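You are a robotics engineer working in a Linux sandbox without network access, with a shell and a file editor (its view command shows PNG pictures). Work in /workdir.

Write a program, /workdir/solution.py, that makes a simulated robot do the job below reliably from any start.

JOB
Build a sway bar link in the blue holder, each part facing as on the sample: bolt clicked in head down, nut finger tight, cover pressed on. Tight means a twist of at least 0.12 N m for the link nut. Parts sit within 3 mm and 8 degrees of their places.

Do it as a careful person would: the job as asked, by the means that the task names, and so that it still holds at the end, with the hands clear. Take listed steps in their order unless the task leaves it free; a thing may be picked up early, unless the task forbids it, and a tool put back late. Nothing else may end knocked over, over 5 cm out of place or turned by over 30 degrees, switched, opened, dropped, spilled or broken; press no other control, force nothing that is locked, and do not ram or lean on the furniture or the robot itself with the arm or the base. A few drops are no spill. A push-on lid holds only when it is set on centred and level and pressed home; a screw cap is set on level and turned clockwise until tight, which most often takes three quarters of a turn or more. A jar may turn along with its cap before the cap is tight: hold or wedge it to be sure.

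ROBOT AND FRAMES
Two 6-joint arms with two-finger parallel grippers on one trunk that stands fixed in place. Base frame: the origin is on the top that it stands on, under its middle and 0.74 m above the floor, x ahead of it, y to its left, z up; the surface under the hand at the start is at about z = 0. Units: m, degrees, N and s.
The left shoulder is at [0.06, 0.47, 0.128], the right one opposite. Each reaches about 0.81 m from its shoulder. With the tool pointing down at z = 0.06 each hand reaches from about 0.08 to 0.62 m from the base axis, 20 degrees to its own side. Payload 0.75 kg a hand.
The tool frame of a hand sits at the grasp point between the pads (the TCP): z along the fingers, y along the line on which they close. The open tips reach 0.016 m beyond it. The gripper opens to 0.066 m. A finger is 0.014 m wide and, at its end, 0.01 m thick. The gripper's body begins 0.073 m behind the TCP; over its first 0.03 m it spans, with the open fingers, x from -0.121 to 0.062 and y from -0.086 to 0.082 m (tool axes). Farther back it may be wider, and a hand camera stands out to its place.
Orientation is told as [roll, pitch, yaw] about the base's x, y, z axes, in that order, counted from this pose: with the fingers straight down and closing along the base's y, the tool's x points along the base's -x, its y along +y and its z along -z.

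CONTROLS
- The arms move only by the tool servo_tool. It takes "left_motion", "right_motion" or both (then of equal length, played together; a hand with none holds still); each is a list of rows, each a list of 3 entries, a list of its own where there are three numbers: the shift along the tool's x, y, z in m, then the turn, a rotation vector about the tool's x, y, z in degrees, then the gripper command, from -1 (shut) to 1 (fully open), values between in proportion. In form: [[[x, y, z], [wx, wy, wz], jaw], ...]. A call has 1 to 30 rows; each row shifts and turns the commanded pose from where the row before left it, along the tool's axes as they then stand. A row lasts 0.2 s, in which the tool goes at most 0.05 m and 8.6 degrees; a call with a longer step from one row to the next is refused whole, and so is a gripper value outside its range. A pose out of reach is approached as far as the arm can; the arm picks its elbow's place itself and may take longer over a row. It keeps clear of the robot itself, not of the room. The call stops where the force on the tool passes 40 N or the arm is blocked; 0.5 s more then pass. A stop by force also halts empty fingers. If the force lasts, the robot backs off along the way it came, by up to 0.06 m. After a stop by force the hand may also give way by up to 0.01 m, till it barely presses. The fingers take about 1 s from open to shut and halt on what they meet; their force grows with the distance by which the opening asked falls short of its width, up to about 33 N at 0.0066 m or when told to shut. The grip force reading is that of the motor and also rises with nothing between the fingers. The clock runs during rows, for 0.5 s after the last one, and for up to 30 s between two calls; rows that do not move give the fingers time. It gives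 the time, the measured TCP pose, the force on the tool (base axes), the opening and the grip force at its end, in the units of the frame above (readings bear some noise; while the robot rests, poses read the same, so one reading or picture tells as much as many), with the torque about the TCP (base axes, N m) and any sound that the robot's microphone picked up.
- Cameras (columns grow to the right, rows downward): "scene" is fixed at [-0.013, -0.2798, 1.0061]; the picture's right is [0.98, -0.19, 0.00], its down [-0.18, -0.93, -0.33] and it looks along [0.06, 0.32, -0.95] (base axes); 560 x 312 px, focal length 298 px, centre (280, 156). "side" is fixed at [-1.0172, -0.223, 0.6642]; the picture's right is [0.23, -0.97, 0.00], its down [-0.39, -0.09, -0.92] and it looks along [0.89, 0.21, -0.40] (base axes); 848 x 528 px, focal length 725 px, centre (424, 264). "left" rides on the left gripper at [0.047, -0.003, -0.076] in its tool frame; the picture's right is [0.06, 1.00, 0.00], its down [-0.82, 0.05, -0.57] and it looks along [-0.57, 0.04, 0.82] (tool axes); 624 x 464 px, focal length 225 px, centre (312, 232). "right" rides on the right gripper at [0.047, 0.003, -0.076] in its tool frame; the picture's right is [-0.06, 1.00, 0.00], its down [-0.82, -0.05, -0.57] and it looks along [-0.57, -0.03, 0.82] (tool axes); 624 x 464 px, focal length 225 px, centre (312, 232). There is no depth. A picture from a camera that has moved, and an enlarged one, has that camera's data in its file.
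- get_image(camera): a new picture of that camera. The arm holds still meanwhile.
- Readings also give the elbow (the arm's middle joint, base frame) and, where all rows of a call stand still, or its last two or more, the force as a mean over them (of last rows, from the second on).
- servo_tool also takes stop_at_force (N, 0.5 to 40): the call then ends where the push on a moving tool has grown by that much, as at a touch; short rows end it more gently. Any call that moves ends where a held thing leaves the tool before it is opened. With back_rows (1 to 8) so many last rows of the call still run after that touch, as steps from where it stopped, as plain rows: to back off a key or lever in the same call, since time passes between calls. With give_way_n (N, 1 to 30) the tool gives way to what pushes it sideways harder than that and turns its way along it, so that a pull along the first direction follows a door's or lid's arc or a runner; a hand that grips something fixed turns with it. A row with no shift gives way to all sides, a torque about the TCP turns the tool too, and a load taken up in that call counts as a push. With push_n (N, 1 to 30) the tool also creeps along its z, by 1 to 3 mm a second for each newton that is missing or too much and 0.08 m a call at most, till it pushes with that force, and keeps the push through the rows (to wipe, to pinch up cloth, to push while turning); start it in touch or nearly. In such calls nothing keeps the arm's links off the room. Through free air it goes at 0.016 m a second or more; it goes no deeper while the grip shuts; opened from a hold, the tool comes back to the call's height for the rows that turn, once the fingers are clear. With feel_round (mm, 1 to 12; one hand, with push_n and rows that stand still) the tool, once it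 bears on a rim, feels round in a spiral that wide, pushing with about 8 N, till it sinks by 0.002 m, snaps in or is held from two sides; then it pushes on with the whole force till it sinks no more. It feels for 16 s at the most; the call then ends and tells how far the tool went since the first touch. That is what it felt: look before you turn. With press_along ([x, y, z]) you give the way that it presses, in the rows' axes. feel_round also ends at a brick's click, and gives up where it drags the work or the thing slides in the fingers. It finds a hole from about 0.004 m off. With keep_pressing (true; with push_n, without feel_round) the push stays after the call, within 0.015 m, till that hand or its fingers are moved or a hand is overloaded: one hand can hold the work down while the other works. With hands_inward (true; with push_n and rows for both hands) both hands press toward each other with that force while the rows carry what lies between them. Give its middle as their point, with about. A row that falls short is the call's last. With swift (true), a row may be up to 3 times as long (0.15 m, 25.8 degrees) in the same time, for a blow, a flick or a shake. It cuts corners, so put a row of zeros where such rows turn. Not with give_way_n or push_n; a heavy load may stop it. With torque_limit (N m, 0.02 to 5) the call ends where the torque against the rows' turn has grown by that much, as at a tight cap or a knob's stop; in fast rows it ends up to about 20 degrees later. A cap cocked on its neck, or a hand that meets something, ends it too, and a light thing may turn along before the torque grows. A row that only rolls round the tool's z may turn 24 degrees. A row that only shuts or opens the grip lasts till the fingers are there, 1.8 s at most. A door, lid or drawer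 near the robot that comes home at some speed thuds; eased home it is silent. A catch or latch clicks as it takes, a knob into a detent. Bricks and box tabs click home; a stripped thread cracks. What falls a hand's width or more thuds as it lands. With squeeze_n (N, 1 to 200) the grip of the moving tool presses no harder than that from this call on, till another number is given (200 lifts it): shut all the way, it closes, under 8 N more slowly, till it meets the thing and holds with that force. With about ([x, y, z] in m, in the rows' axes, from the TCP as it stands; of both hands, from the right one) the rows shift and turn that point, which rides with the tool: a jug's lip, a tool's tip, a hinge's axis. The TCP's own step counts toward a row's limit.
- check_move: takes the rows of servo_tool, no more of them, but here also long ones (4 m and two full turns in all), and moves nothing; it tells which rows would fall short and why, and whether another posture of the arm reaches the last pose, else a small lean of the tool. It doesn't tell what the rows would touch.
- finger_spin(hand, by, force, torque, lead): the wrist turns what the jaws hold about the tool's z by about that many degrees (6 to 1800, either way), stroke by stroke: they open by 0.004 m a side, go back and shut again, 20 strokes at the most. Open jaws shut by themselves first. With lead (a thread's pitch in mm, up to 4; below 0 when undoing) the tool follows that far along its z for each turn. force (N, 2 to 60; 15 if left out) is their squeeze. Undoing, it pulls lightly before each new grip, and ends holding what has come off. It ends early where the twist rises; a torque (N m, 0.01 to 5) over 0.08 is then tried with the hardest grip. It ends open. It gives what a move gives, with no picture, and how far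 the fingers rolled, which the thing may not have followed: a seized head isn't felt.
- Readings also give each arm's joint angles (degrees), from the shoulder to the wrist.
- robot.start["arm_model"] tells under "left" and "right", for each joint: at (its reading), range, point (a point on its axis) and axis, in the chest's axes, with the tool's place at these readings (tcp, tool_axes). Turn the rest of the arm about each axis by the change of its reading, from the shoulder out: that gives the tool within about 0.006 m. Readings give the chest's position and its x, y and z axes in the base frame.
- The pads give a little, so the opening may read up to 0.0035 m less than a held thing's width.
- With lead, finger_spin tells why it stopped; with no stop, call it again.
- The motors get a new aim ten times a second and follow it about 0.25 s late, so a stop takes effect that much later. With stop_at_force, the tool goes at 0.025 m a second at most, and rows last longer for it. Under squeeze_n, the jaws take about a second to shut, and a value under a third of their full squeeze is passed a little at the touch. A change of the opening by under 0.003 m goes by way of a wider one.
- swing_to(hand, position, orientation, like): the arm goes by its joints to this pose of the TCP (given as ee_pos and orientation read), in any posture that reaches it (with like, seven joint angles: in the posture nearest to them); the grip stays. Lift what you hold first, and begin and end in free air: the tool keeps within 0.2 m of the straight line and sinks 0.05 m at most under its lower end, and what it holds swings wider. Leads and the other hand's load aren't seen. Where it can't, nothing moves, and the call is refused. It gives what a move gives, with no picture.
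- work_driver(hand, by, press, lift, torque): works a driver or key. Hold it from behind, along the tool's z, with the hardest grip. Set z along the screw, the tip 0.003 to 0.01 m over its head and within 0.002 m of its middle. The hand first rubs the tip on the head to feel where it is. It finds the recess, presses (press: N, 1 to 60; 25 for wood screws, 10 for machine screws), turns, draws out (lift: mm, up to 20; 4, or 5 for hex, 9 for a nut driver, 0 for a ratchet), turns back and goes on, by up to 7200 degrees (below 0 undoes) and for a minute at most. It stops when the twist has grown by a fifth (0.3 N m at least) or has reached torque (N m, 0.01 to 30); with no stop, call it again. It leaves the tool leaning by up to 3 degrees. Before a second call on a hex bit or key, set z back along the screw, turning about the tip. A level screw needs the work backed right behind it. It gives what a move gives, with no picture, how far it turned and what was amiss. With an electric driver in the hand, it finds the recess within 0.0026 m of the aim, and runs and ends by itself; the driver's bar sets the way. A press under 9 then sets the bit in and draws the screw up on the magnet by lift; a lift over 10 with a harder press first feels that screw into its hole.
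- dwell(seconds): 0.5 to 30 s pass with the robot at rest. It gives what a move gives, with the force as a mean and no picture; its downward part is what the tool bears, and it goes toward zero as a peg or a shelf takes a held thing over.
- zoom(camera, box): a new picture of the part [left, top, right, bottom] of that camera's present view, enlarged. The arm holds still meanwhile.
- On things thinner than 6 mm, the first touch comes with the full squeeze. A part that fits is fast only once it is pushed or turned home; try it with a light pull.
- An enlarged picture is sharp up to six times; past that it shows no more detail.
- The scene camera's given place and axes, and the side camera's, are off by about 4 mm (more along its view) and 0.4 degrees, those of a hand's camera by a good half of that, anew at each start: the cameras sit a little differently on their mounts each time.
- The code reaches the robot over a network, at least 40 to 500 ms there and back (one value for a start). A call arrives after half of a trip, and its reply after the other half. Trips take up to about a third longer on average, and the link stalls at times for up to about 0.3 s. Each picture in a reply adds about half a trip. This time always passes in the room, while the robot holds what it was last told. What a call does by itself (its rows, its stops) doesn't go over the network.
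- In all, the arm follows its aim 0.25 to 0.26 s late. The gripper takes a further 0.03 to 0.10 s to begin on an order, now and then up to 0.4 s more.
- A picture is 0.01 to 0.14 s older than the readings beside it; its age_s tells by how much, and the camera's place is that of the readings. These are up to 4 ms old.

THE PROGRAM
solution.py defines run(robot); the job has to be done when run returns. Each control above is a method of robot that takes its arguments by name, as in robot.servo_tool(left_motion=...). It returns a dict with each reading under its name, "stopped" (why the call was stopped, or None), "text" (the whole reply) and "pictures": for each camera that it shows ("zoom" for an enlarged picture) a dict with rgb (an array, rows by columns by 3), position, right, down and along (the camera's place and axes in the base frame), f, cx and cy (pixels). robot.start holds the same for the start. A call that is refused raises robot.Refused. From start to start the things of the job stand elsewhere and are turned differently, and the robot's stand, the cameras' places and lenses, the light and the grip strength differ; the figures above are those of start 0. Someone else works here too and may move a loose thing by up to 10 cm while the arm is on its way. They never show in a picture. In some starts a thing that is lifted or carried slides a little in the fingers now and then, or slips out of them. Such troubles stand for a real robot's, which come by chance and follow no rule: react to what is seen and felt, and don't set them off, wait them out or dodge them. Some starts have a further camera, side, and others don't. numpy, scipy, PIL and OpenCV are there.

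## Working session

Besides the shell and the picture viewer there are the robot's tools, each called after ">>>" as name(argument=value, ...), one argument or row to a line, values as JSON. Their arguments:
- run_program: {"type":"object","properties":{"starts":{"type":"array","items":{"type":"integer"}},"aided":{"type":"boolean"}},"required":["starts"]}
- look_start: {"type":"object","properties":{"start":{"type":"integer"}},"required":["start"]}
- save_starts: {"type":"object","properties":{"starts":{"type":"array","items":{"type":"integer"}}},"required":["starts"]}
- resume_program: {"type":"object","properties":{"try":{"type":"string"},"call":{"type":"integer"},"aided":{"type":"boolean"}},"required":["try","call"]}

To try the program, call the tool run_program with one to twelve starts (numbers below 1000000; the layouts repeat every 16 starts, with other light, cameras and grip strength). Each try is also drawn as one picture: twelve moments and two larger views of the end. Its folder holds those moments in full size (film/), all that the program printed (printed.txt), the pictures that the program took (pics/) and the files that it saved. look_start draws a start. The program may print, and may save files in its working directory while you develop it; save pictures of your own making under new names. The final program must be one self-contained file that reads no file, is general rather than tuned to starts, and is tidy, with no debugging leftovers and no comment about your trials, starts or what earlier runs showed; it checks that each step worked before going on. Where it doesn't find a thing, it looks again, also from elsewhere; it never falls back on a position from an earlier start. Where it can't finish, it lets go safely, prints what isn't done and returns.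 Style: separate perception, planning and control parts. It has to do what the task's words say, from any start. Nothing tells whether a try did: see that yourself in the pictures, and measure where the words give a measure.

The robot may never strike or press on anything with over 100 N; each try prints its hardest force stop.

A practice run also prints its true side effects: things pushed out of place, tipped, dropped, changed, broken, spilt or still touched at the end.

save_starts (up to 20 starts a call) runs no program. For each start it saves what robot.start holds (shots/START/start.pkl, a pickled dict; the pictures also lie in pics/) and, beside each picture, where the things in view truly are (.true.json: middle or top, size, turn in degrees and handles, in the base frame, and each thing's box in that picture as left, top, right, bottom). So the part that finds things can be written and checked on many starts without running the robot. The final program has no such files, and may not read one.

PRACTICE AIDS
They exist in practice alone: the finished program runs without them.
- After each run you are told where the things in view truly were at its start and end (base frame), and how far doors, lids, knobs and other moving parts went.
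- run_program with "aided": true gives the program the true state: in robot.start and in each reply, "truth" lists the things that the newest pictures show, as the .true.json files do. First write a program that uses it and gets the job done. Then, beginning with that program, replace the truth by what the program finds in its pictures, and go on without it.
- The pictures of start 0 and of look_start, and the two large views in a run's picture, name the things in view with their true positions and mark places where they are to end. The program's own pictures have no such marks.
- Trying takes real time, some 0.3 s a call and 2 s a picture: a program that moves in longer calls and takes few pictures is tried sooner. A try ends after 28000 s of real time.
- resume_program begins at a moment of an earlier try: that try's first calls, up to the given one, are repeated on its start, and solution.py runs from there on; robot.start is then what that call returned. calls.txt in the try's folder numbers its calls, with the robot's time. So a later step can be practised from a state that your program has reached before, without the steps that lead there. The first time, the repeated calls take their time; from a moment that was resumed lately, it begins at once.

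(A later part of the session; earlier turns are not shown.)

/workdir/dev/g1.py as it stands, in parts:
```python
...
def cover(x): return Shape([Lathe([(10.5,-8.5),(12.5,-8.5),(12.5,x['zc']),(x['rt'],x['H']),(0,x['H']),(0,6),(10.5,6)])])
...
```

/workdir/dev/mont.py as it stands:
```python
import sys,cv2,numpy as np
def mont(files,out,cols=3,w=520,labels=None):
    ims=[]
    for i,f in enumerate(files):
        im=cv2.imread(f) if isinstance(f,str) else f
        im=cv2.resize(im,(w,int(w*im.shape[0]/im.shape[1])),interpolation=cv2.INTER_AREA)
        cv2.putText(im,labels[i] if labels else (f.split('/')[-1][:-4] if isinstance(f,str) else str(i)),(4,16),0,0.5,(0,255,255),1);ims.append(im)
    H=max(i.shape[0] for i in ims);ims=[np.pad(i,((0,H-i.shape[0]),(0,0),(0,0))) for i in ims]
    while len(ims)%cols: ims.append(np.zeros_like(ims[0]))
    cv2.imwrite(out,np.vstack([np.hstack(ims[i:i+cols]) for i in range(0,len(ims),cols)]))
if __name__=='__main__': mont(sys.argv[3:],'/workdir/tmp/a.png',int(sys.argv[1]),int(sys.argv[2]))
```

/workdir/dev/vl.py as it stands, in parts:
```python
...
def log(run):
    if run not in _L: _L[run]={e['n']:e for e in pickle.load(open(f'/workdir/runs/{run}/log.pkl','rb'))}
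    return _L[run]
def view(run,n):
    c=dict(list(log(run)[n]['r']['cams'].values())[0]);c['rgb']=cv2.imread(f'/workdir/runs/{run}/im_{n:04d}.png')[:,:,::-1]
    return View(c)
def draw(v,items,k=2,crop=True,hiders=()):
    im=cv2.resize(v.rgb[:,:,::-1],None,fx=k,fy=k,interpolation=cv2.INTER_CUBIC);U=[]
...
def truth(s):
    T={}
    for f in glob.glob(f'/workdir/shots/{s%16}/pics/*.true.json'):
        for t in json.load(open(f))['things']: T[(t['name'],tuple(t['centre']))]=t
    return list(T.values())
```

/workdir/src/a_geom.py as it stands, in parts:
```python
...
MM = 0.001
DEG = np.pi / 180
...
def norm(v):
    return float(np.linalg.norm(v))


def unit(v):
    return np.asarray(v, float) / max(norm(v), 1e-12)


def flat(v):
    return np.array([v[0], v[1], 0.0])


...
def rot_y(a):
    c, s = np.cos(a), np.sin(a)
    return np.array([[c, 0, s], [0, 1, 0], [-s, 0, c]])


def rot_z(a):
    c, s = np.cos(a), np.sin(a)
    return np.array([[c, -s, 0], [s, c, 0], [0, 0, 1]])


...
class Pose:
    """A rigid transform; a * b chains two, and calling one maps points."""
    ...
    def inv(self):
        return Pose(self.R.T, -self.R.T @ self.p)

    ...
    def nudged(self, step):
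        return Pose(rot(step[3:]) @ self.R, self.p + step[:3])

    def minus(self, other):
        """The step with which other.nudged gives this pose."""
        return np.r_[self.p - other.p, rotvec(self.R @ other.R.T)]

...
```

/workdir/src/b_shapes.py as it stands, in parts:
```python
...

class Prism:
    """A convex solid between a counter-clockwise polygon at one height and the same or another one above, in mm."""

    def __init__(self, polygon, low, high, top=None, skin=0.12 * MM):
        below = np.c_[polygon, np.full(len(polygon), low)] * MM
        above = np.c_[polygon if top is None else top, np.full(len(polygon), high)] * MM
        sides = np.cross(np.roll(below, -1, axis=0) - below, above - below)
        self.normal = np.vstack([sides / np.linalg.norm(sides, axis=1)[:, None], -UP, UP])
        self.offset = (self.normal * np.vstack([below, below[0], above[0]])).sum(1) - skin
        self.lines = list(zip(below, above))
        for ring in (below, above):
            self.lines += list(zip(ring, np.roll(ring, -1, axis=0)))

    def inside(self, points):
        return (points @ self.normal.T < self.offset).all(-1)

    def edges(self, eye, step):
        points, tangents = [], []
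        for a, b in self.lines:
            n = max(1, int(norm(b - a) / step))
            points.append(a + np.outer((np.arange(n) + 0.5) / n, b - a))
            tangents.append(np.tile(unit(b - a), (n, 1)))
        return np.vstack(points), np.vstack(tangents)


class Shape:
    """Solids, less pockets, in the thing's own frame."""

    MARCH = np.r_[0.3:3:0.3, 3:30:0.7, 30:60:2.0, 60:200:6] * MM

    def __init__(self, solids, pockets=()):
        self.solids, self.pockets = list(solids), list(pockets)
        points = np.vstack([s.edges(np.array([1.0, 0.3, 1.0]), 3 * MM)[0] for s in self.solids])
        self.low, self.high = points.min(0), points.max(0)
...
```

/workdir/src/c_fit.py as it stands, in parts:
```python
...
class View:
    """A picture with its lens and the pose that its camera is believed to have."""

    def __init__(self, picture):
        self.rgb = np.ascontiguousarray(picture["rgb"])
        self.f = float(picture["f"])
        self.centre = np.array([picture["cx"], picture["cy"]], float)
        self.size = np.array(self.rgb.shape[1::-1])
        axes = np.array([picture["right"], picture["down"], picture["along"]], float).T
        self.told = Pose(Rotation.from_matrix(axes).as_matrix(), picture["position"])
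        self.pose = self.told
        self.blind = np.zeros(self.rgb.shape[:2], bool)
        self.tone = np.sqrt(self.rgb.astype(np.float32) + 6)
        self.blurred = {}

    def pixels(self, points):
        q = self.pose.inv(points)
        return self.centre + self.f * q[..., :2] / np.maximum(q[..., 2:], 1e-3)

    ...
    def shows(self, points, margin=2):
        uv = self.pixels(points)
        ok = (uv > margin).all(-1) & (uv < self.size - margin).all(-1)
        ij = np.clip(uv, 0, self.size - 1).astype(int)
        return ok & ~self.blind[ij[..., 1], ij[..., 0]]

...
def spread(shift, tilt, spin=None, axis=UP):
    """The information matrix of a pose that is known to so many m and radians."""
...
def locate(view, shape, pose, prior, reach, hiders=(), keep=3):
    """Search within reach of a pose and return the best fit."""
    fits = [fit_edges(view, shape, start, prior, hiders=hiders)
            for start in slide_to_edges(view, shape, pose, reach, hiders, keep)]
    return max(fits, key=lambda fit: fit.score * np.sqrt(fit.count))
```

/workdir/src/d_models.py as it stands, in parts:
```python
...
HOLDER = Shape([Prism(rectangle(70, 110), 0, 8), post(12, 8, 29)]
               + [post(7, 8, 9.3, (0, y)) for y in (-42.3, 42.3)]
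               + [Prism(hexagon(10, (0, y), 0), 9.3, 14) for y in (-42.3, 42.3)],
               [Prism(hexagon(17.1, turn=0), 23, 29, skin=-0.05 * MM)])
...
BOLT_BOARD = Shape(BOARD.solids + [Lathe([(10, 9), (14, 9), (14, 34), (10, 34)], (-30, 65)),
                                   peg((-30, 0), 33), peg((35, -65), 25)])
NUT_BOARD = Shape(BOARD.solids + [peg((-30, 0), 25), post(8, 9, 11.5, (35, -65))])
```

```bash
cd /workdir/src; cat > a2_arm.py <<'E'


# ======================================================================
# Geometry: the arms' joints
# ======================================================================

SIDES = ("left", "right")
SHOULDER = {"left": np.array([0.06, 0.47, 0.128]), "right": np.array([0.06, -0.47, 0.128])}
UPPER_ARM, UPPER_ARM_BEND = np.hypot(0.3, 0.05955), np.arctan2(0.05955, 0.3)
FOREARM, HAND_LENGTH = 0.3, 0.1997
JOINT_LOW = np.array([-175, -104, 2, -175, -105, -175]) * DEG
JOINT_HIGH = np.array([175, 70, 178, 175, 126, 175]) * DEG
DOWN = np.diag([-1.0, 1.0, -1.0])


def elbow_at(side, q):
    return SHOULDER[side] + rot_z(q[0]) @ rot_y(q[1] + UPPER_ARM_BEND)[:, 2] * UPPER_ARM


def tool_at(side, q):
    forearm = rot_z(q[0]) @ rot_y(q[1] + q[2])
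    R = forearm @ rot_z(q[3]) @ rot_y(q[4]) @ rot_z(q[5])
    return Pose(R, elbow_at(side, q) + forearm[:, 2] * FOREARM + R[:, 2] * HAND_LENGTH)


def joints_for(side, pose):
    """The joint angles, elbow up and wrist bent down, that put the tool at a pose; None beyond reach."""
    wrist = pose.p - pose.axis * HAND_LENGTH - SHOULDER[side]
    waist, out = np.arctan2(wrist[1], wrist[0]), np.hypot(wrist[0], wrist[1])
    cosine = (wrist @ wrist - UPPER_ARM ** 2 - FOREARM ** 2) / (2 * UPPER_ARM * FOREARM)
    if abs(cosine) > 1:
        return None
    bend = np.arccos(cosine)
    lean = np.arctan2(out, wrist[2]) - np.arctan2(FOREARM * np.sin(bend), UPPER_ARM + FOREARM * cosine)
    M = (rot_z(waist) @ rot_y(lean + bend)).T @ pose.R
    return np.array([waist, lean - UPPER_ARM_BEND, bend + UPPER_ARM_BEND, np.arctan2(M[1, 2], M[0, 2]),
                     np.arccos(np.clip(M[2, 2], -1, 1)), np.arctan2(M[2, 1], -M[2, 0])])


def told_pose(reply, side):
    R = Rotation.from_euler("xyz", reply[side + "_orientation"], degrees=True).as_matrix() @ DOWN
    return Pose(R, reply[side + "_ee_pos"])


def grip_axes(yaw, pitch=0.0):
    """Tool axes that point down, turned by yaw; with pitch the wrist leans to the hand camera's side."""
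    return rot_z(yaw) @ rot_y(-pitch) @ DOWN
E
cat > e_calib.py <<'E'


# ======================================================================
# Perception: where the hands and cameras truly are, learnt from the pictures
# ======================================================================

class Belief:
    """A Gaussian belief about named groups of numbers."""

    def __init__(self):
        self.mean, self.cover, self.spans = np.zeros(0), np.zeros((0, 0)), {}

    def __getitem__(self, name):
        return self.mean[self.spans[name]]

    def assume(self, name, sigma, mean=0.0):
        if name not in self.spans:
            self.spans[name] = np.arange(len(sigma)) + len(self.mean)
            self.mean, self.cover = np.pad(self.mean, (0, len(sigma))), np.pad(self.cover, (0, len(sigma)))
        self.fade(name, sigma, 0.0)
        self.mean[self.spans[name]] = mean

    def fade(self, name, sigma, keep):
        span = self.spans[name]
        self.mean[span] *= keep
        self.cover[span] *= keep
        self.cover[:, span] *= keep
        self.cover[span, span] += (1 - keep ** 2) * np.square(sigma)

    def slope(self, names, function):
        here, slope = function(), []
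        columns = np.concatenate([self.spans[name] for name in names])
        for k in columns:
            self.mean[k] += 1e-6
            slope.append((function() - here) / 1e-6)
            self.mean[k] -= 1e-6
        full = np.zeros((len(here), len(self.mean)))
        full[:, columns] = np.transpose(slope)
        return here, full

    def measure(self, names, miss, noise, gate):
        """Take in that miss() should be zero up to noise; a miss beyond the gate is left out."""
        before = self.mean.copy()
        for _ in range(3):
            value, slope = self.slope(names, miss)
            surprise = value + slope @ (before - self.mean)
            weight = np.linalg.inv(slope @ self.cover @ slope.T + noise)
            gain = self.cover @ slope.T @ weight
            self.mean = before - gain @ surprise
        self.last = (float(np.sqrt(surprise @ weight @ surprise)), surprise)
        if surprise @ weight @ surprise > gate ** 2:
            self.mean = before
            return False
        self.cover = self.cover - gain @ slope @ self.cover
        self.cover = (self.cover + self.cover.T) / 2
        return True


class Calibration:
    """Joint offsets, camera mounts and the places of the landmarks that they are learnt from."""

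    PLAY = np.array([0.1, 0.15, 0.15, 0.15, 0.15, 0.15]) * DEG
    PLAY_SPAN = 60 * DEG
    FIT_FLOOR = np.diag([0.3 * MM] * 3 + [0.15 * DEG] * 3) ** 2

    def __init__(self, start):
        self.belief, self.told_mount, self.seen_from = Belief(), {}, {}
        for side in SIDES:
            self.told_mount[side] = told_pose(start, side).inv * View(start["pictures"][side]).told
            self.seen_from[side] = joints_for(side, told_pose(start, side))
            self.belief.assume((side, "offset"), [1.5 * DEG] * 6)
            self.belief.assume((side, "sag"), [1.0 * DEG] * 2)
            self.belief.assume((side, "play"), self.PLAY)
            self.belief.assume((side, "mount"), [4 * MM] * 3 + [0.25 * DEG] * 3)
        for camera in ("scene", "side"):
            self.belief.assume((camera, "mount"), [5 * MM] * 3 + [0.4 * DEG] * 3)

    def slip(self, side, q):
        """True less read joint angles."""
        forearm = np.sin(q[1] + q[2])
        load = np.array([0.6 * np.sin(q[1] + UPPER_ARM_BEND) + 0.4 * forearm, forearm])
        return self.belief[side, "offset"] + self.belief[side, "play"] + np.r_[
            0, self.belief[side, "sag"] * load, 0, 0, 0]

    def tool(self, side, q):
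        return tool_at(side, q + self.slip(side, q))

    def read_joints(self, side, true_q):
        return true_q - self.slip(side, true_q - self.slip(side, true_q))

    def mount(self, side):
        return self.told_mount[side].nudged(self.belief[side, "mount"])

    def camera(self, view):
        if view.source in SIDES:
            return self.tool(view.source, view.q) * self.mount(view.source)
        return view.told.nudged(self.belief[view.source, "mount"])

    def adopt(self, view):
        """Give a new view its camera's true pose."""
        if view.source in SIDES:
            side = view.source
            view.q = joints_for(side, view.told * self.told_mount[side].inv)
            self.belief.fade((side, "play"), self.PLAY, np.exp(-norm(view.q - self.seen_from[side]) / self.PLAY_SPAN))
            self.seen_from[side] = view.q
        view.pose = self.camera(view)
        return view

    def landmark(self, name):
        x, y, yaw = self.belief[name]
        return Pose(rot_z(yaw), (x, y, 0))

    def place_landmark(self, name, pose):
        self.belief.assume(name, [30 * MM, 30 * MM, 10 * DEG], (pose.p[0], pose.p[1], pose.yaw))

    def groups(self, view):
        kinds = ("offset", "sag", "play", "mount") if view.source in SIDES else ("mount",)
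        return [(view.source, kind) for kind in kinds]

    def doubt(self, view, name):
        """How far (m) the landmark may lie across the view from where it is expected."""
        _, slope = self.belief.slope(self.groups(view) + [name], lambda: self.camera(view).inv(self.landmark(name).p))
        return float(np.sqrt(np.linalg.eigvalsh(slope @ self.belief.cover @ slope.T)[-1]))

    def noise(self, fit):
        return np.linalg.inv(fit.information + spread(0.1, 1.0)) + self.FIT_FLOOR

    def learn_landmark(self, view, name, fit, gate=6.0):
        seen = view.pose.inv * fit.pose
        taken = self.belief.measure(self.groups(view) + [name],
                                    lambda: (self.camera(view) * seen).minus(self.landmark(name)), self.noise(fit), gate)
        view.pose = self.camera(view)
        return taken

    def learn_mount(self, view, fit):
        """Take in a fit of the fingertips, whose frame is the tool's."""
        side, seen = view.source, view.pose.inv * fit.pose
        taken = self.belief.measure([(side, "mount")], lambda: (self.mount(side) * seen).p,
                                    np.eye(3) * (0.3 * MM) ** 2, 5.0)
        view.pose = self.camera(view)
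        return taken
E
python3 - <<'E'
import re
p='/workdir/src/b_shapes.py';s=open(p).read()
s=s.replace('''class Prism:
    """A convex solid''','''class Wire:
    """Straight edges that hide nothing."""

    def __init__(self, corners):
        corners = np.array(corners, float) * MM
        self.lines = list(zip(corners[:-1], corners[1:]))

    def inside(self, points):
        return np.zeros(points.shape[:-1], bool)

    def edges(self, eye, step):
        points, tangents = [], []
        for a, b in self.lines:
            n = max(1, int(norm(b - a) / step))
            points.append(a + np.outer((np.arange(n) + 0.5) / n, b - a))
            tangents.append(np.tile(unit(b - a), (n, 1)))
        return np.vstack(points), np.vstack(tangents)


class Prism(Wire):
    """A convex solid''')
i=s.index('        return (points @ self.normal.T < self.offset).all(-1)\n')
j=s.index('class Shape:')
s=s[:i]+'        return (points @ self.normal.T < self.offset).all(-1)\n\n\n'+s[j:]
open(p,'w').write(s)
p='/workdir/src/c_fit.py';s=open(p).read()
s=s.replace('''    def __init__(self, picture):
''','''    def __init__(self, picture, source=None):
        self.source, self.q = source, None
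''')
open(p,'w').write(s)
p='/workdir/src/d_models.py';s=open(p).read()
s+='''
TIP_X, TIP_Z = 2.4 * MM, 16.7 * MM


def fingertips(width):
    """The outline that the hand's camera shows of its two fingertips, in the tool's frame."""
    outline = np.array([(12.9, 8.9, -5.3), (7.6, 1.85, 16.7), (7.6, 0, 16.7), (-2.8, 0, 16.7), (-8.1, 1.55, -5.3)])
    return Shape([Wire((outline + [0, width / MM / 2, 0]) * [1, sign, 1]) for sign in (-1, 1)])


def fingers(width):
    """A shape that holds both fingers, in the tool's frame."""
    def section(sign, x_low, x_high, y_low, y_high):
        corners = [(x_high, y_low), (x_high, y_high), (x_low, y_high), (x_low, y_low)]
        return [(x, sign * (y + width / MM / 2)) for x, y in corners][::sign]
    return Shape([Prism(section(sign, -25.5, 30.5, 5.8, 34), -73, 17.2, section(sign, -3.2, 8.0, -0.4, 2.4))
                  for sign in (-1, 1)])
'''
open(p,'w').write(s)
E
cd ../dev; sed -i "s#^exec(.*#import os\nfor _f in sorted(os.listdir('/workdir/src')):\n    if _f.endswith('.py'): exec(compile(open('/workdir/src/'+_f).read(),_f,'exec'))#" vl.py; mv ../src/a_geom.py ../src/a1_geom.py
python3 - <<'E'
p='/workdir/dev/vl.py';s=open(p).read()
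s=s.replace("    return View(c)\ndef draw","    return View(c,log(run)[n]['args']['camera'])\ndef draw")
s+='''
def start(s): return pickle.load(open(f'/workdir/shots/{s}/start.pkl','rb'))
def tboards(s):
    o={}
    for t in truth(s):
        if t['name']=='bolt board': o['bolt board']=Pose(rot_z(t['yaw']*DEG),t['centre'][:2]+[0])
        if t['name']=='link nut':
            R=rot_z((t['yaw']+180)*DEG);o['nut board']=Pose(R,flat(t['centre'])-R@np.array([-0.03,0.065,0]))
    return o
'''
open(p,'w').write(s)
E
cat > g10.py <<'E'
from vl import *
def blind_fingers(v,cal,w):
    sh=fingers(w);m=np.zeros(v.blind.shape,np.uint8);T=cal.tool(v.source,v.q)
    for so in sh.solids:
        P=np.array([a+(b-a)*t for a,b in so.lines[:4] for t in (0.25,1)])
        cv2.fillConvexPoly(m,cv2.convexHull(v.pixels(T(P)).astype(np.int32)),1)
    v.blind=cv2.dilate(m,np.ones((5,5)))>0
HP={0:(0.07,-0.05),7:(0.07,-0.05),13:(0.12,-0.05)}
SH={'holder':HOLDER,'bolt board':BOLT_BOARD,'nut board':NUT_BOARD}
for s in (0,7,13):
    st=start(s);cal=Calibration(st);R=f'004_start{s}'
    v=cal.adopt(View(st['pictures']['left'],'left'));T=cal.tool('left',v.q)
    f=locate(v,fingertips(st['left_width']),T,spread(8*MM,0.01*DEG),8*MM);print(s,'fingers',round(f.score,2),cal.learn_mount(v,f),cal.belief['left','mount'][:3]*1000)
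    lm=tboards(s);lm['holder']=Pose(None,HP[s]+(0,))
    for k,p in lm.items():
        cal.place_landmark(k,p)
        if k!='holder': cal.belief.assume(k,[1*MM,1*MM,0.5*DEG],cal.belief[k])
        else: cal.belief.assume(k,[5*MM,5*MM,2*DEG],cal.belief[k])
    ims=[]
    for n in range(86,115,2):
        v=cal.adopt(view(R,n));blind_fingers(v,cal,0.066);o=''
        for k in ('bolt board','nut board','holder'):
            p=cal.landmark(k);sh=SH[k]
            if v.shows(p(np.array([(x*sh.high[0],y*sh.high[1],0.008) for x in (-1,0,1) for y in (-1,0,1)]))).sum()<6: continue
            d=cal.doubt(v,k);f=locate(v,sh,p,spread(30*MM,5*DEG),2.5*d+2*MM)
            if f.score<0.35: o+=' %s BAD %.2f|'%(k[:4],f.score);continue
            ok=cal.learn_landmark(v,k,f);m,su=cal.belief.last
            o+=' %s d%.1f s%.2f m%.1f %s|'%(k[:4],d*1000,f.score,m,' '.join('%.1f'%x for x in np.r_[su[:3]*1000,su[3:]/DEG]))
        print(n,o)
        if n in (86,100): 
            im=draw(v,[(SH[k],cal.landmark(k)) for k in SH],crop=False);im[cv2.resize(v.blind.astype(np.uint8),None,fx=2,fy=2)>0,2]=120;ims.append(im)
    b=cal.belief;print(b['left','offset']/DEG,b['left','sag']/DEG,b['left','mount'][3:]/DEG,b['holder']*[1000,1000,1/DEG]);print(np.sqrt(np.diag(b.cover))[:8]/DEG)
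mont(ims,'../tmp/a.png',2,800)
E
time python3 g10.py
```

```text
0 fingers 0.75 True [-5.86  1.58  5.46]
86  hold d22.4 s0.63 m2.3 11.6 -1.7 -18.9 0.8 -2.6 -1.8|
88  hold d2.2 s0.61 m0.8 -0.1 -1.1 -0.5 -0.2 -0.4 -0.1|
90  nut  d7.6 s0.58 m3.9 -3.9 -0.8 7.4 -1.2 -1.8 -1.6| hold d1.6 s0.56 m3.0 -1.7 1.2 -5.1 -0.7 1.3 -0.2|
92  bolt d3.4 s0.73 m4.3 -2.1 3.2 7.8 0.4 -0.3 0.5| nut  d1.9 s0.54 m3.0 2.3 4.6 4.4 0.3 -1.0 0.1| hold d0.8 s0.47 m3.1 -3.1 -4.4 -7.8 -1.6 1.0 0.7|
94  bolt d1.8 s0.66 m1.1 -0.9 -0.3 0.4 0.4 0.3 -0.1| hold d1.0 s0.47 m2.6 -2.6 -3.7 -6.4 -2.2 -1.0 1.2|
96  bolt d1.8 s0.67 m2.1 -0.5 0.4 2.8 -0.1 -0.1 -0.1| nut  d1.4 s0.55 m2.3 1.8 3.4 2.6 0.3 -0.6 0.2| hold d0.5 s0.50 m3.1 -4.0 -5.1 -10.1 -2.3 1.6 1.0|
98  bolt d2.6 s0.57 m7.7 4.6 2.8 3.1 0.5 1.2 -0.7| nut  d4.8 s0.53 m2.6 1.4 9.6 1.9 0.4 -0.9 0.4| hold d1.1 s0.49 m4.9 -6.5 -12.5 -12.1 -1.6 2.0 -1.0|
100  bolt d2.0 s0.61 m7.5 0.8 -3.4 -8.8 -4.3 -1.5 -0.1| nut  d3.6 s0.52 m2.2 -1.0 2.9 -0.6 -0.3 -0.6 0.2| hold d1.0 s0.51 m3.4 0.4 -0.6 -0.4 0.7 -0.6 1.7|
102  bolt d2.1 s0.62 m1.7 -0.5 -1.4 0.0 0.5 -0.2 -0.0| nut  d1.3 s0.52 m3.5 1.5 -1.5 -4.6 -0.7 -0.3 -0.0| hold d0.6 s0.43 m13.3 16.7 -49.5 -49.9 -5.8 -1.2 0.4|
104  bolt d1.6 s0.49 m5.1 4.5 1.5 -0.1 -1.7 -0.3 -0.0|
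106  hold d2.1 s0.48 m3.0 -3.8 -4.2 -2.9 -0.9 0.0 0.5|
108  hold d2.1 s0.59 m3.0 -1.2 -1.4 -4.5 0.2 0.8 0.0|
110 
112  nut  d2.9 s0.58 m3.7 2.7 4.4 7.6 0.6 -0.1 0.4|
114  nut  d2.5 s0.56 m2.5 -1.5 -3.7 -3.9 -1.4 -0.6 -0.4| hold d1.0 s0.56 m3.9 -1.4 -1.1 -6.2 -1.0 2.0 -0.0|
[ 1.47 -0.93 -0.16 -3.38  1.24 -1.78] [-0.19 -0.01] [-0.09  0.28 -0.05] [ 68.92 -50.16   0.36]
[0.13 0.32 0.84 0.13 0.16 0.3  0.36 0.83]
7 fingers 0.82 True [-4.94  0.26  6.12]
86  bolt d17.1 s0.69 m2.3 -16.4 3.0 -5.5 -0.2 2.5 0.2|
88  bolt d1.8 s0.68 m1.2 0.6 -0.5 0.5 -0.6 0.2 0.1| hold d5.5 s0.60 m4.1 -1.0 -1.8 -7.6 -0.2 0.7 0.5|
90  nut  d4.4 s0.71 m4.3 3.1 -5.2 5.7 -1.5 1.5 0.1| hold d1.4 s0.55 m5.6 -0.5 0.7 -9.0 -1.2 0.6 0.1|
92  nut  d3.5 s0.71 m2.0 0.2 1.3 4.3 -0.3 0.4 -0.2| hold d1.1 s0.54 m6.5 -5.9 -6.4 -14.3 -5.8 3.9 0.3|
94  bolt d1.9 s0.54 m11.0 4.0 -0.3 -3.1 6.4 2.3 0.3| hold d2.3 s0.51 m2.7 -1.0 -5.4 -5.8 -2.4 -0.7 0.7|
96  bolt d1.8 s0.56 m3.5 -1.0 1.5 0.1 1.9 1.9 0.7| nut  d1.8 s0.73 m2.4 -1.0 1.2 3.5 -0.3 0.4 -0.2| hold d0.5 s0.52 m4.4 -4.2 -4.0 -7.3 -1.8 3.9 -0.5|
98  bolt d3.1 s0.69 m3.6 1.5 -3.6 6.1 -0.1 0.5 -0.0| nut  d1.4 s0.71 m3.2 -0.1 4.6 -0.5 0.1 0.4 -0.0|
100  bolt d2.0 s0.62 m1.5 -1.0 0.9 0.3 0.6 0.3 0.1| nut  d1.3 s0.71 m2.3 0.6 3.3 -0.3 0.0 -0.0 0.0| hold d0.5 s0.52 m3.3 0.1 -9.6 -10.0 -1.5 0.5 0.1|
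102  bolt d2.0 s0.62 m1.8 -1.4 1.6 0.1 0.5 0.1 0.1| nut  d1.4 s0.68 m2.8 2.3 -7.0 -4.8 -1.1 -0.7 1.5| hold d0.6 s0.43 m13.1 12.9 -22.3 -24.2 -3.9 -1.6 2.1|
104  bolt d1.6 s0.73 m1.5 -0.5 -1.5 1.4 0.0 0.1 0.1|
106  bolt d1.7 s0.67 m1.4 -0.6 -0.3 1.1 0.0 0.3 0.0| hold d0.7 s0.52 m3.3 -0.6 -4.1 -5.5 -1.1 -0.1 0.7|
108  bolt d1.6 s0.70 m2.2 0.2 0.3 -0.1 -0.6 -0.1 -0.3| hold d1.0 s0.63 m5.0 -0.2 -1.8 -6.0 -0.7 0.7 0.3|
110 
112  nut  d3.1 s0.71 m2.4 2.7 -1.3 2.0 -0.5 0.4 -0.5|
114  nut  d2.6 s0.70 m2.5 -1.1 -4.5 -4.1 -0.9 0.9 -0.6| hold d1.1 s0.61 m5.4 -2.3 -1.3 -7.2 -2.3 2.3 -0.2|
[-1.1  -0.27 -0.49  3.23  0.08  0.45] [-0.09  0.02] [0.32 0.31 0.01] [ 68.34 -48.86   0.11]
[0.12 0.28 0.83 0.12 0.15 0.29 0.33 0.83]
13 fingers 0.82 True [ 0.17 -0.28  1.99]
86  bolt d17.6 s0.63 m1.0 -1.5 2.2 0.0 -0.3 -0.2 0.9| hold d5.5 s0.57 m2.6 -0.2 -0.4 -6.6 0.6 0.5 0.1|
88  bolt d1.8 s0.61 m2.5 -1.0 -1.6 1.4 -1.1 0.6 0.1| hold d1.4 s0.56 m2.1 -0.3 -0.5 -3.1 -0.5 0.6 0.0|
90  nut  d3.9 s0.58 m4.3 0.3 -3.5 2.1 -2.0 1.2 0.2| hold d1.3 s0.56 m4.6 -0.4 1.1 -5.9 -0.8 -0.1 0.0|
92  nut  d3.1 s0.60 m2.2 -1.6 2.3 3.3 -0.3 0.1 0.0| hold d1.1 s0.58 m3.8 -0.6 -2.4 -6.9 -0.6 1.3 0.1|
94  bolt d2.0 s0.65 m3.0 1.6 0.5 5.3 0.0 -0.4 0.2| hold d1.1 s0.54 m4.7 -4.8 -5.5 -12.9 -3.2 1.8 1.6|
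96  bolt d1.8 s0.61 m2.2 -1.4 0.4 2.0 -0.5 0.6 0.3| nut  d1.4 s0.62 m2.4 0.1 1.9 0.7 -0.3 0.3 0.0| hold d0.5 s0.57 m4.5 -2.1 -4.2 -9.6 -1.5 1.4 0.3|
98  bolt d3.0 s0.63 m2.3 0.1 -1.2 1.6 0.4 0.6 -0.1| nut  d1.2 s0.59 m3.1 -0.9 3.1 0.3 -0.4 0.4 -0.2| hold d0.5 s0.58 m5.1 -3.6 -12.6 -13.3 -1.7 1.5 -0.1|
100  bolt d2.0 s0.64 m1.0 -0.1 -0.8 -0.6 -0.1 0.1 0.1| nut  d1.3 s0.54 m3.1 -0.1 4.2 1.6 -0.4 0.5 -0.2| hold d0.5 s0.47 m2.8 0.2 -6.5 -7.2 -0.5 1.7 -0.8|
102  nut  d3.2 s0.56 m2.4 -1.0 2.1 0.9 -0.6 0.4 0.3| hold d0.8 s0.46 m3.3 4.1 -7.7 -8.2 -1.2 1.5 -0.8|
104  bolt d1.7 s0.61 m1.9 -1.3 -0.9 1.7 0.6 0.5 0.2|
106  bolt d1.7 s0.64 m0.7 -0.1 0.3 0.7 0.1 0.0 0.1|
108  bolt d1.7 s0.65 m1.2 0.1 -0.0 0.7 -0.5 0.2 0.0| nut  d1.6 s0.65 m2.4 -0.2 -0.1 2.2 -0.5 0.4 -0.3| hold d0.4 s0.57 m6.3 0.4 -1.1 -7.1 0.0 0.5 -0.0|
110  hold d1.7 s0.59 m4.0 1.3 -2.4 -2.0 -0.7 0.7 -0.1|
112  nut  d2.6 s0.65 m1.8 0.5 -2.2 0.3 -0.4 0.5 -0.5| hold d0.8 s0.62 m2.5 0.1 -0.7 -1.7 -0.1 0.7 -0.1|
114  nut  d2.4 s0.55 m5.2 3.4 -9.8 -11.7 -2.9 1.2 -0.9| hold d0.9 s0.56 m4.6 -1.4 -0.4 -5.6 -0.4 -0.1 -0.1|
[-0.01  0.02 -0.22  0.04  0.05  0.91] [-0.05 -0.01] [-0.19  0.44  0.02] [119.57 -49.85  -0.05]
[0.12 0.3  0.83 0.11 0.15 0.29 0.33 0.83]
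real	0m35.973s
user	0m30.344s
sys	0m6.009s
```

View /workdir/tmp/a.png

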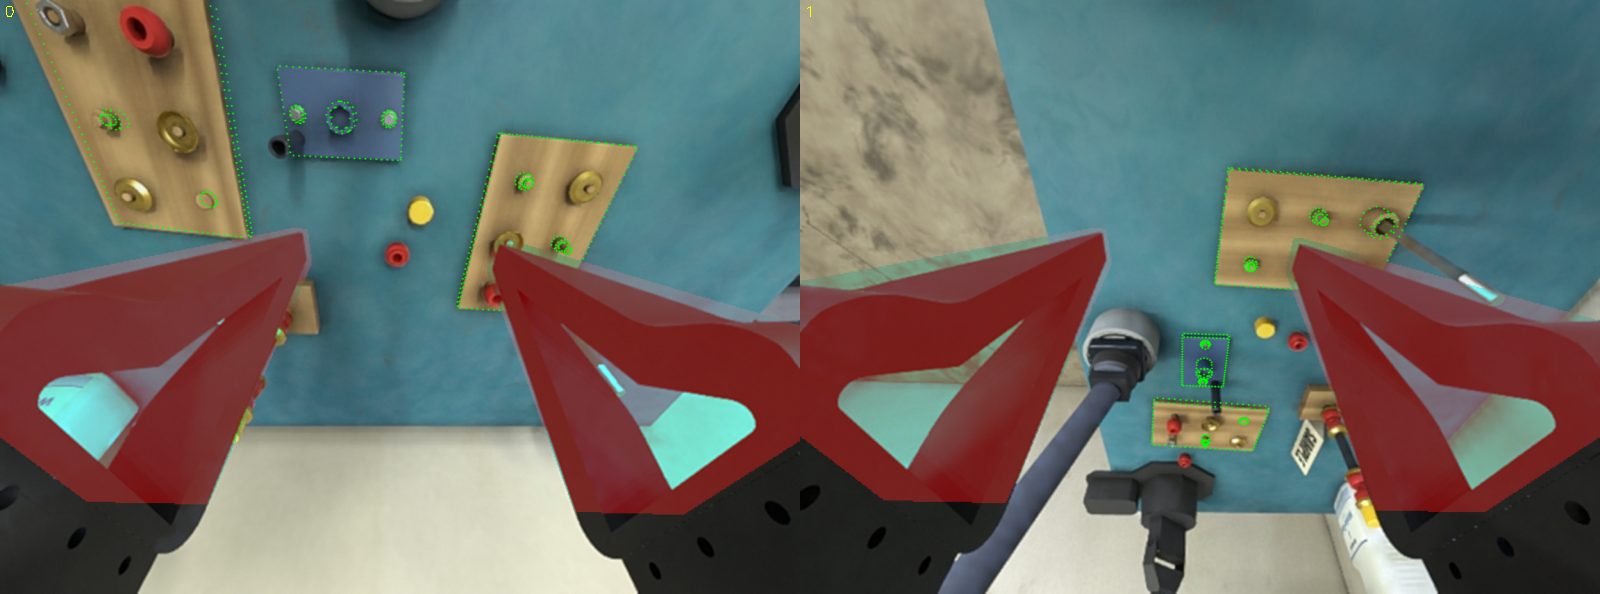

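```bash
cd /workdir/dev; export OMP_NUM_THREADS=1 OPENBLAS_NUM_THREADS=1; python3 - <<'E'
from vl import *
L=log('005_start0');print([(n,e['tag']) for n,e in L.items() if e['fn']=='zoom'])
ns=[n for n,e in L.items() if e['fn']=='zoom' and e['tag'] in('holder','spacer')]
ims=[cv2.imread(f'/workdir/runs/005_start0/im_{n:04d}.png') for n in ns]
a=cv2.imread('/workdir/runs/004_start13/im_0086.png');ims.append(cv2.resize(a[20:160,170:358],None,fx=4,fy=4,interpolation=cv2.INTER_NEAREST))
mont(ims,'../tmp/a.png',2,800)
E
```

```text
[(6, 'tip'), (12, 'bush180'), (17, 'wash0'), (22, 'wash180'), (27, 'bush90'), (35, 'nut'), (40, 'cover'), (45, 'bush0'), (52, 'spacer'), (54, 'holder'), (56, 'holder')]
```

View /workdir/tmp/a.png

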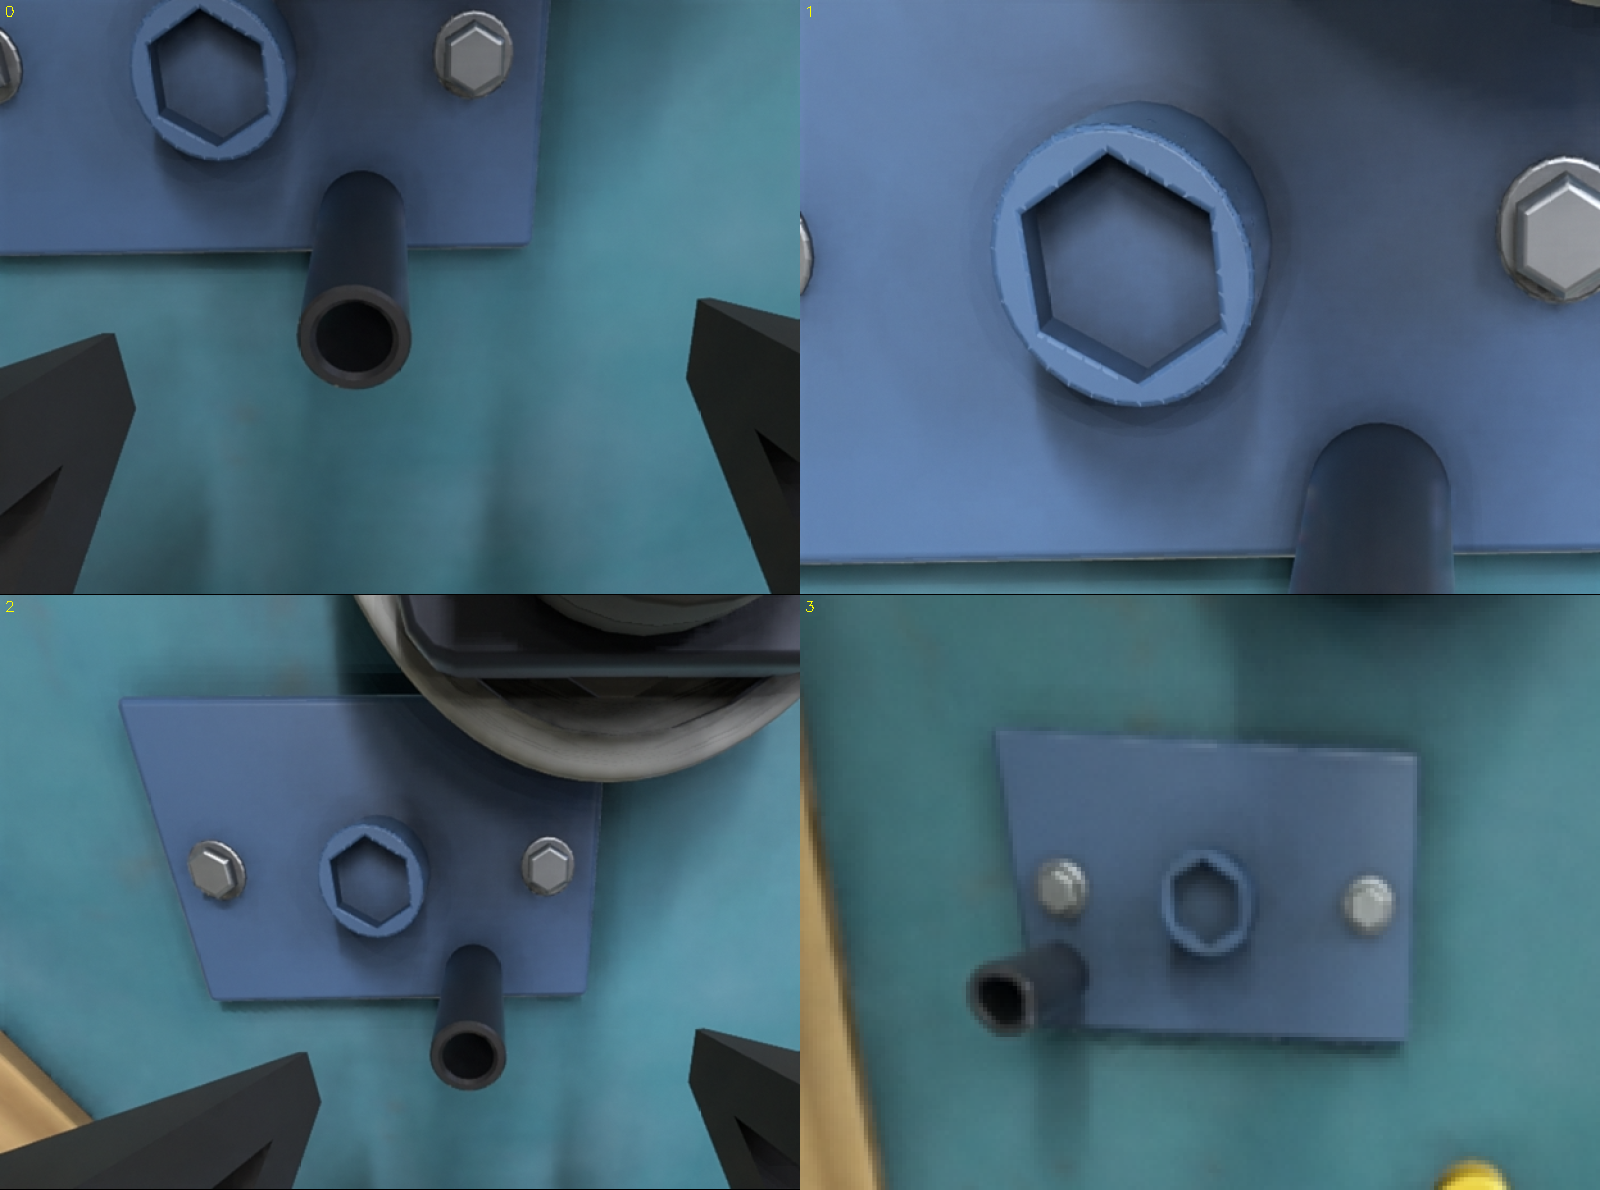

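```bash
cd /workdir/dev; python3 - <<'E'
from vl import *
import kin
L=log('005_start7');ns=[n for n,e in L.items() if e['fn']=='zoom' and e['args']['camera']=='side'];print(ns)
ims=[]
for n in ns:
    v=view('005_start7',n);e=[L[k] for k in range(n) if k in L and L[k]['fn']=='servo_tool'][-1]['r'];T=told_pose(e,'left')
    im=np.clip((v.rgb[:,:,::-1]/255.)**0.55*255,0,255).astype(np.uint8).copy()
    for z in range(-200,21,20):
        for k in range(-120,121,20):
            P=np.array([0,k,z]) if n==ns[0] else np.array([k,0,z])
            u=v.pixels(T(P*MM));cv2.circle(im,(int(u[0]),int(u[1])),2,(0,0,255) if k==0 or z%100==0 else (0,255,0),-1)
    ims.append(im)
mont(ims,'../tmp/a.png',2,848)
E
```

```text
[34, 36]
```

View /workdir/tmp/a.png

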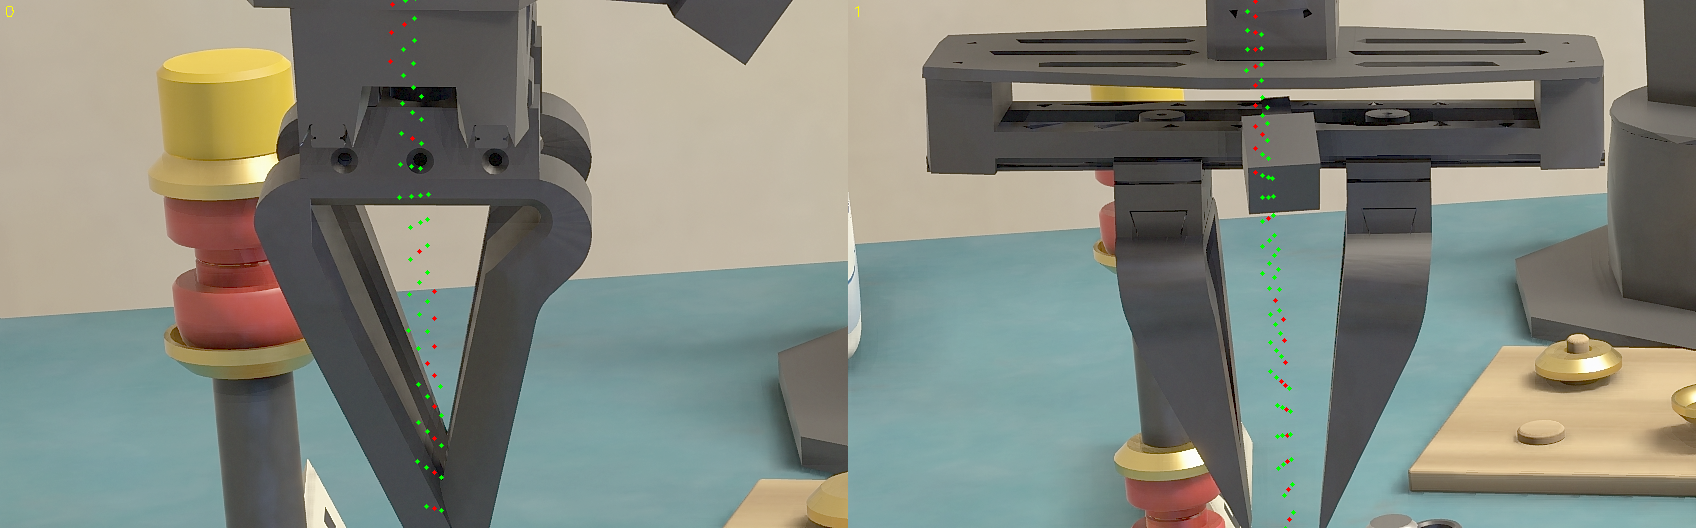

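```bash
cd /workdir/dev; python3 - <<'E'
from vl import *
L=log('005_start7');ns=[34,36]
ims=[]
for n in ns:
    v=view('005_start7',n);e=[L[k] for k in range(n) if k in L and L[k]['fn']=='servo_tool'][-1]['r'];T=told_pose(e,'left');print(e['left_width'])
    im=np.clip((v.rgb[:,:,::-1]/255.)**0.55*255,0,255).astype(np.uint8).copy()
    for z in range(-200,21,10):
        for k in range(-120,121,10):
            P=np.array([0,k,z]) if n!=ns[0] else np.array([k,0,z])
            u=v.pixels(T(P*MM));cv2.circle(im,(int(u[0]),int(u[1])),2,(0,0,255) if k%50==0 or z%50==0 else (0,255,0),-1)
            if k%50==0 and z%50==0: cv2.putText(im,'%d,%d'%(k,z),(int(u[0]),int(u[1])),0,0.45,(255,255,0))
    ims.append(im)
mont(ims,'../tmp/a.png',2,848)
E
```

```text
0.016
0.016
```

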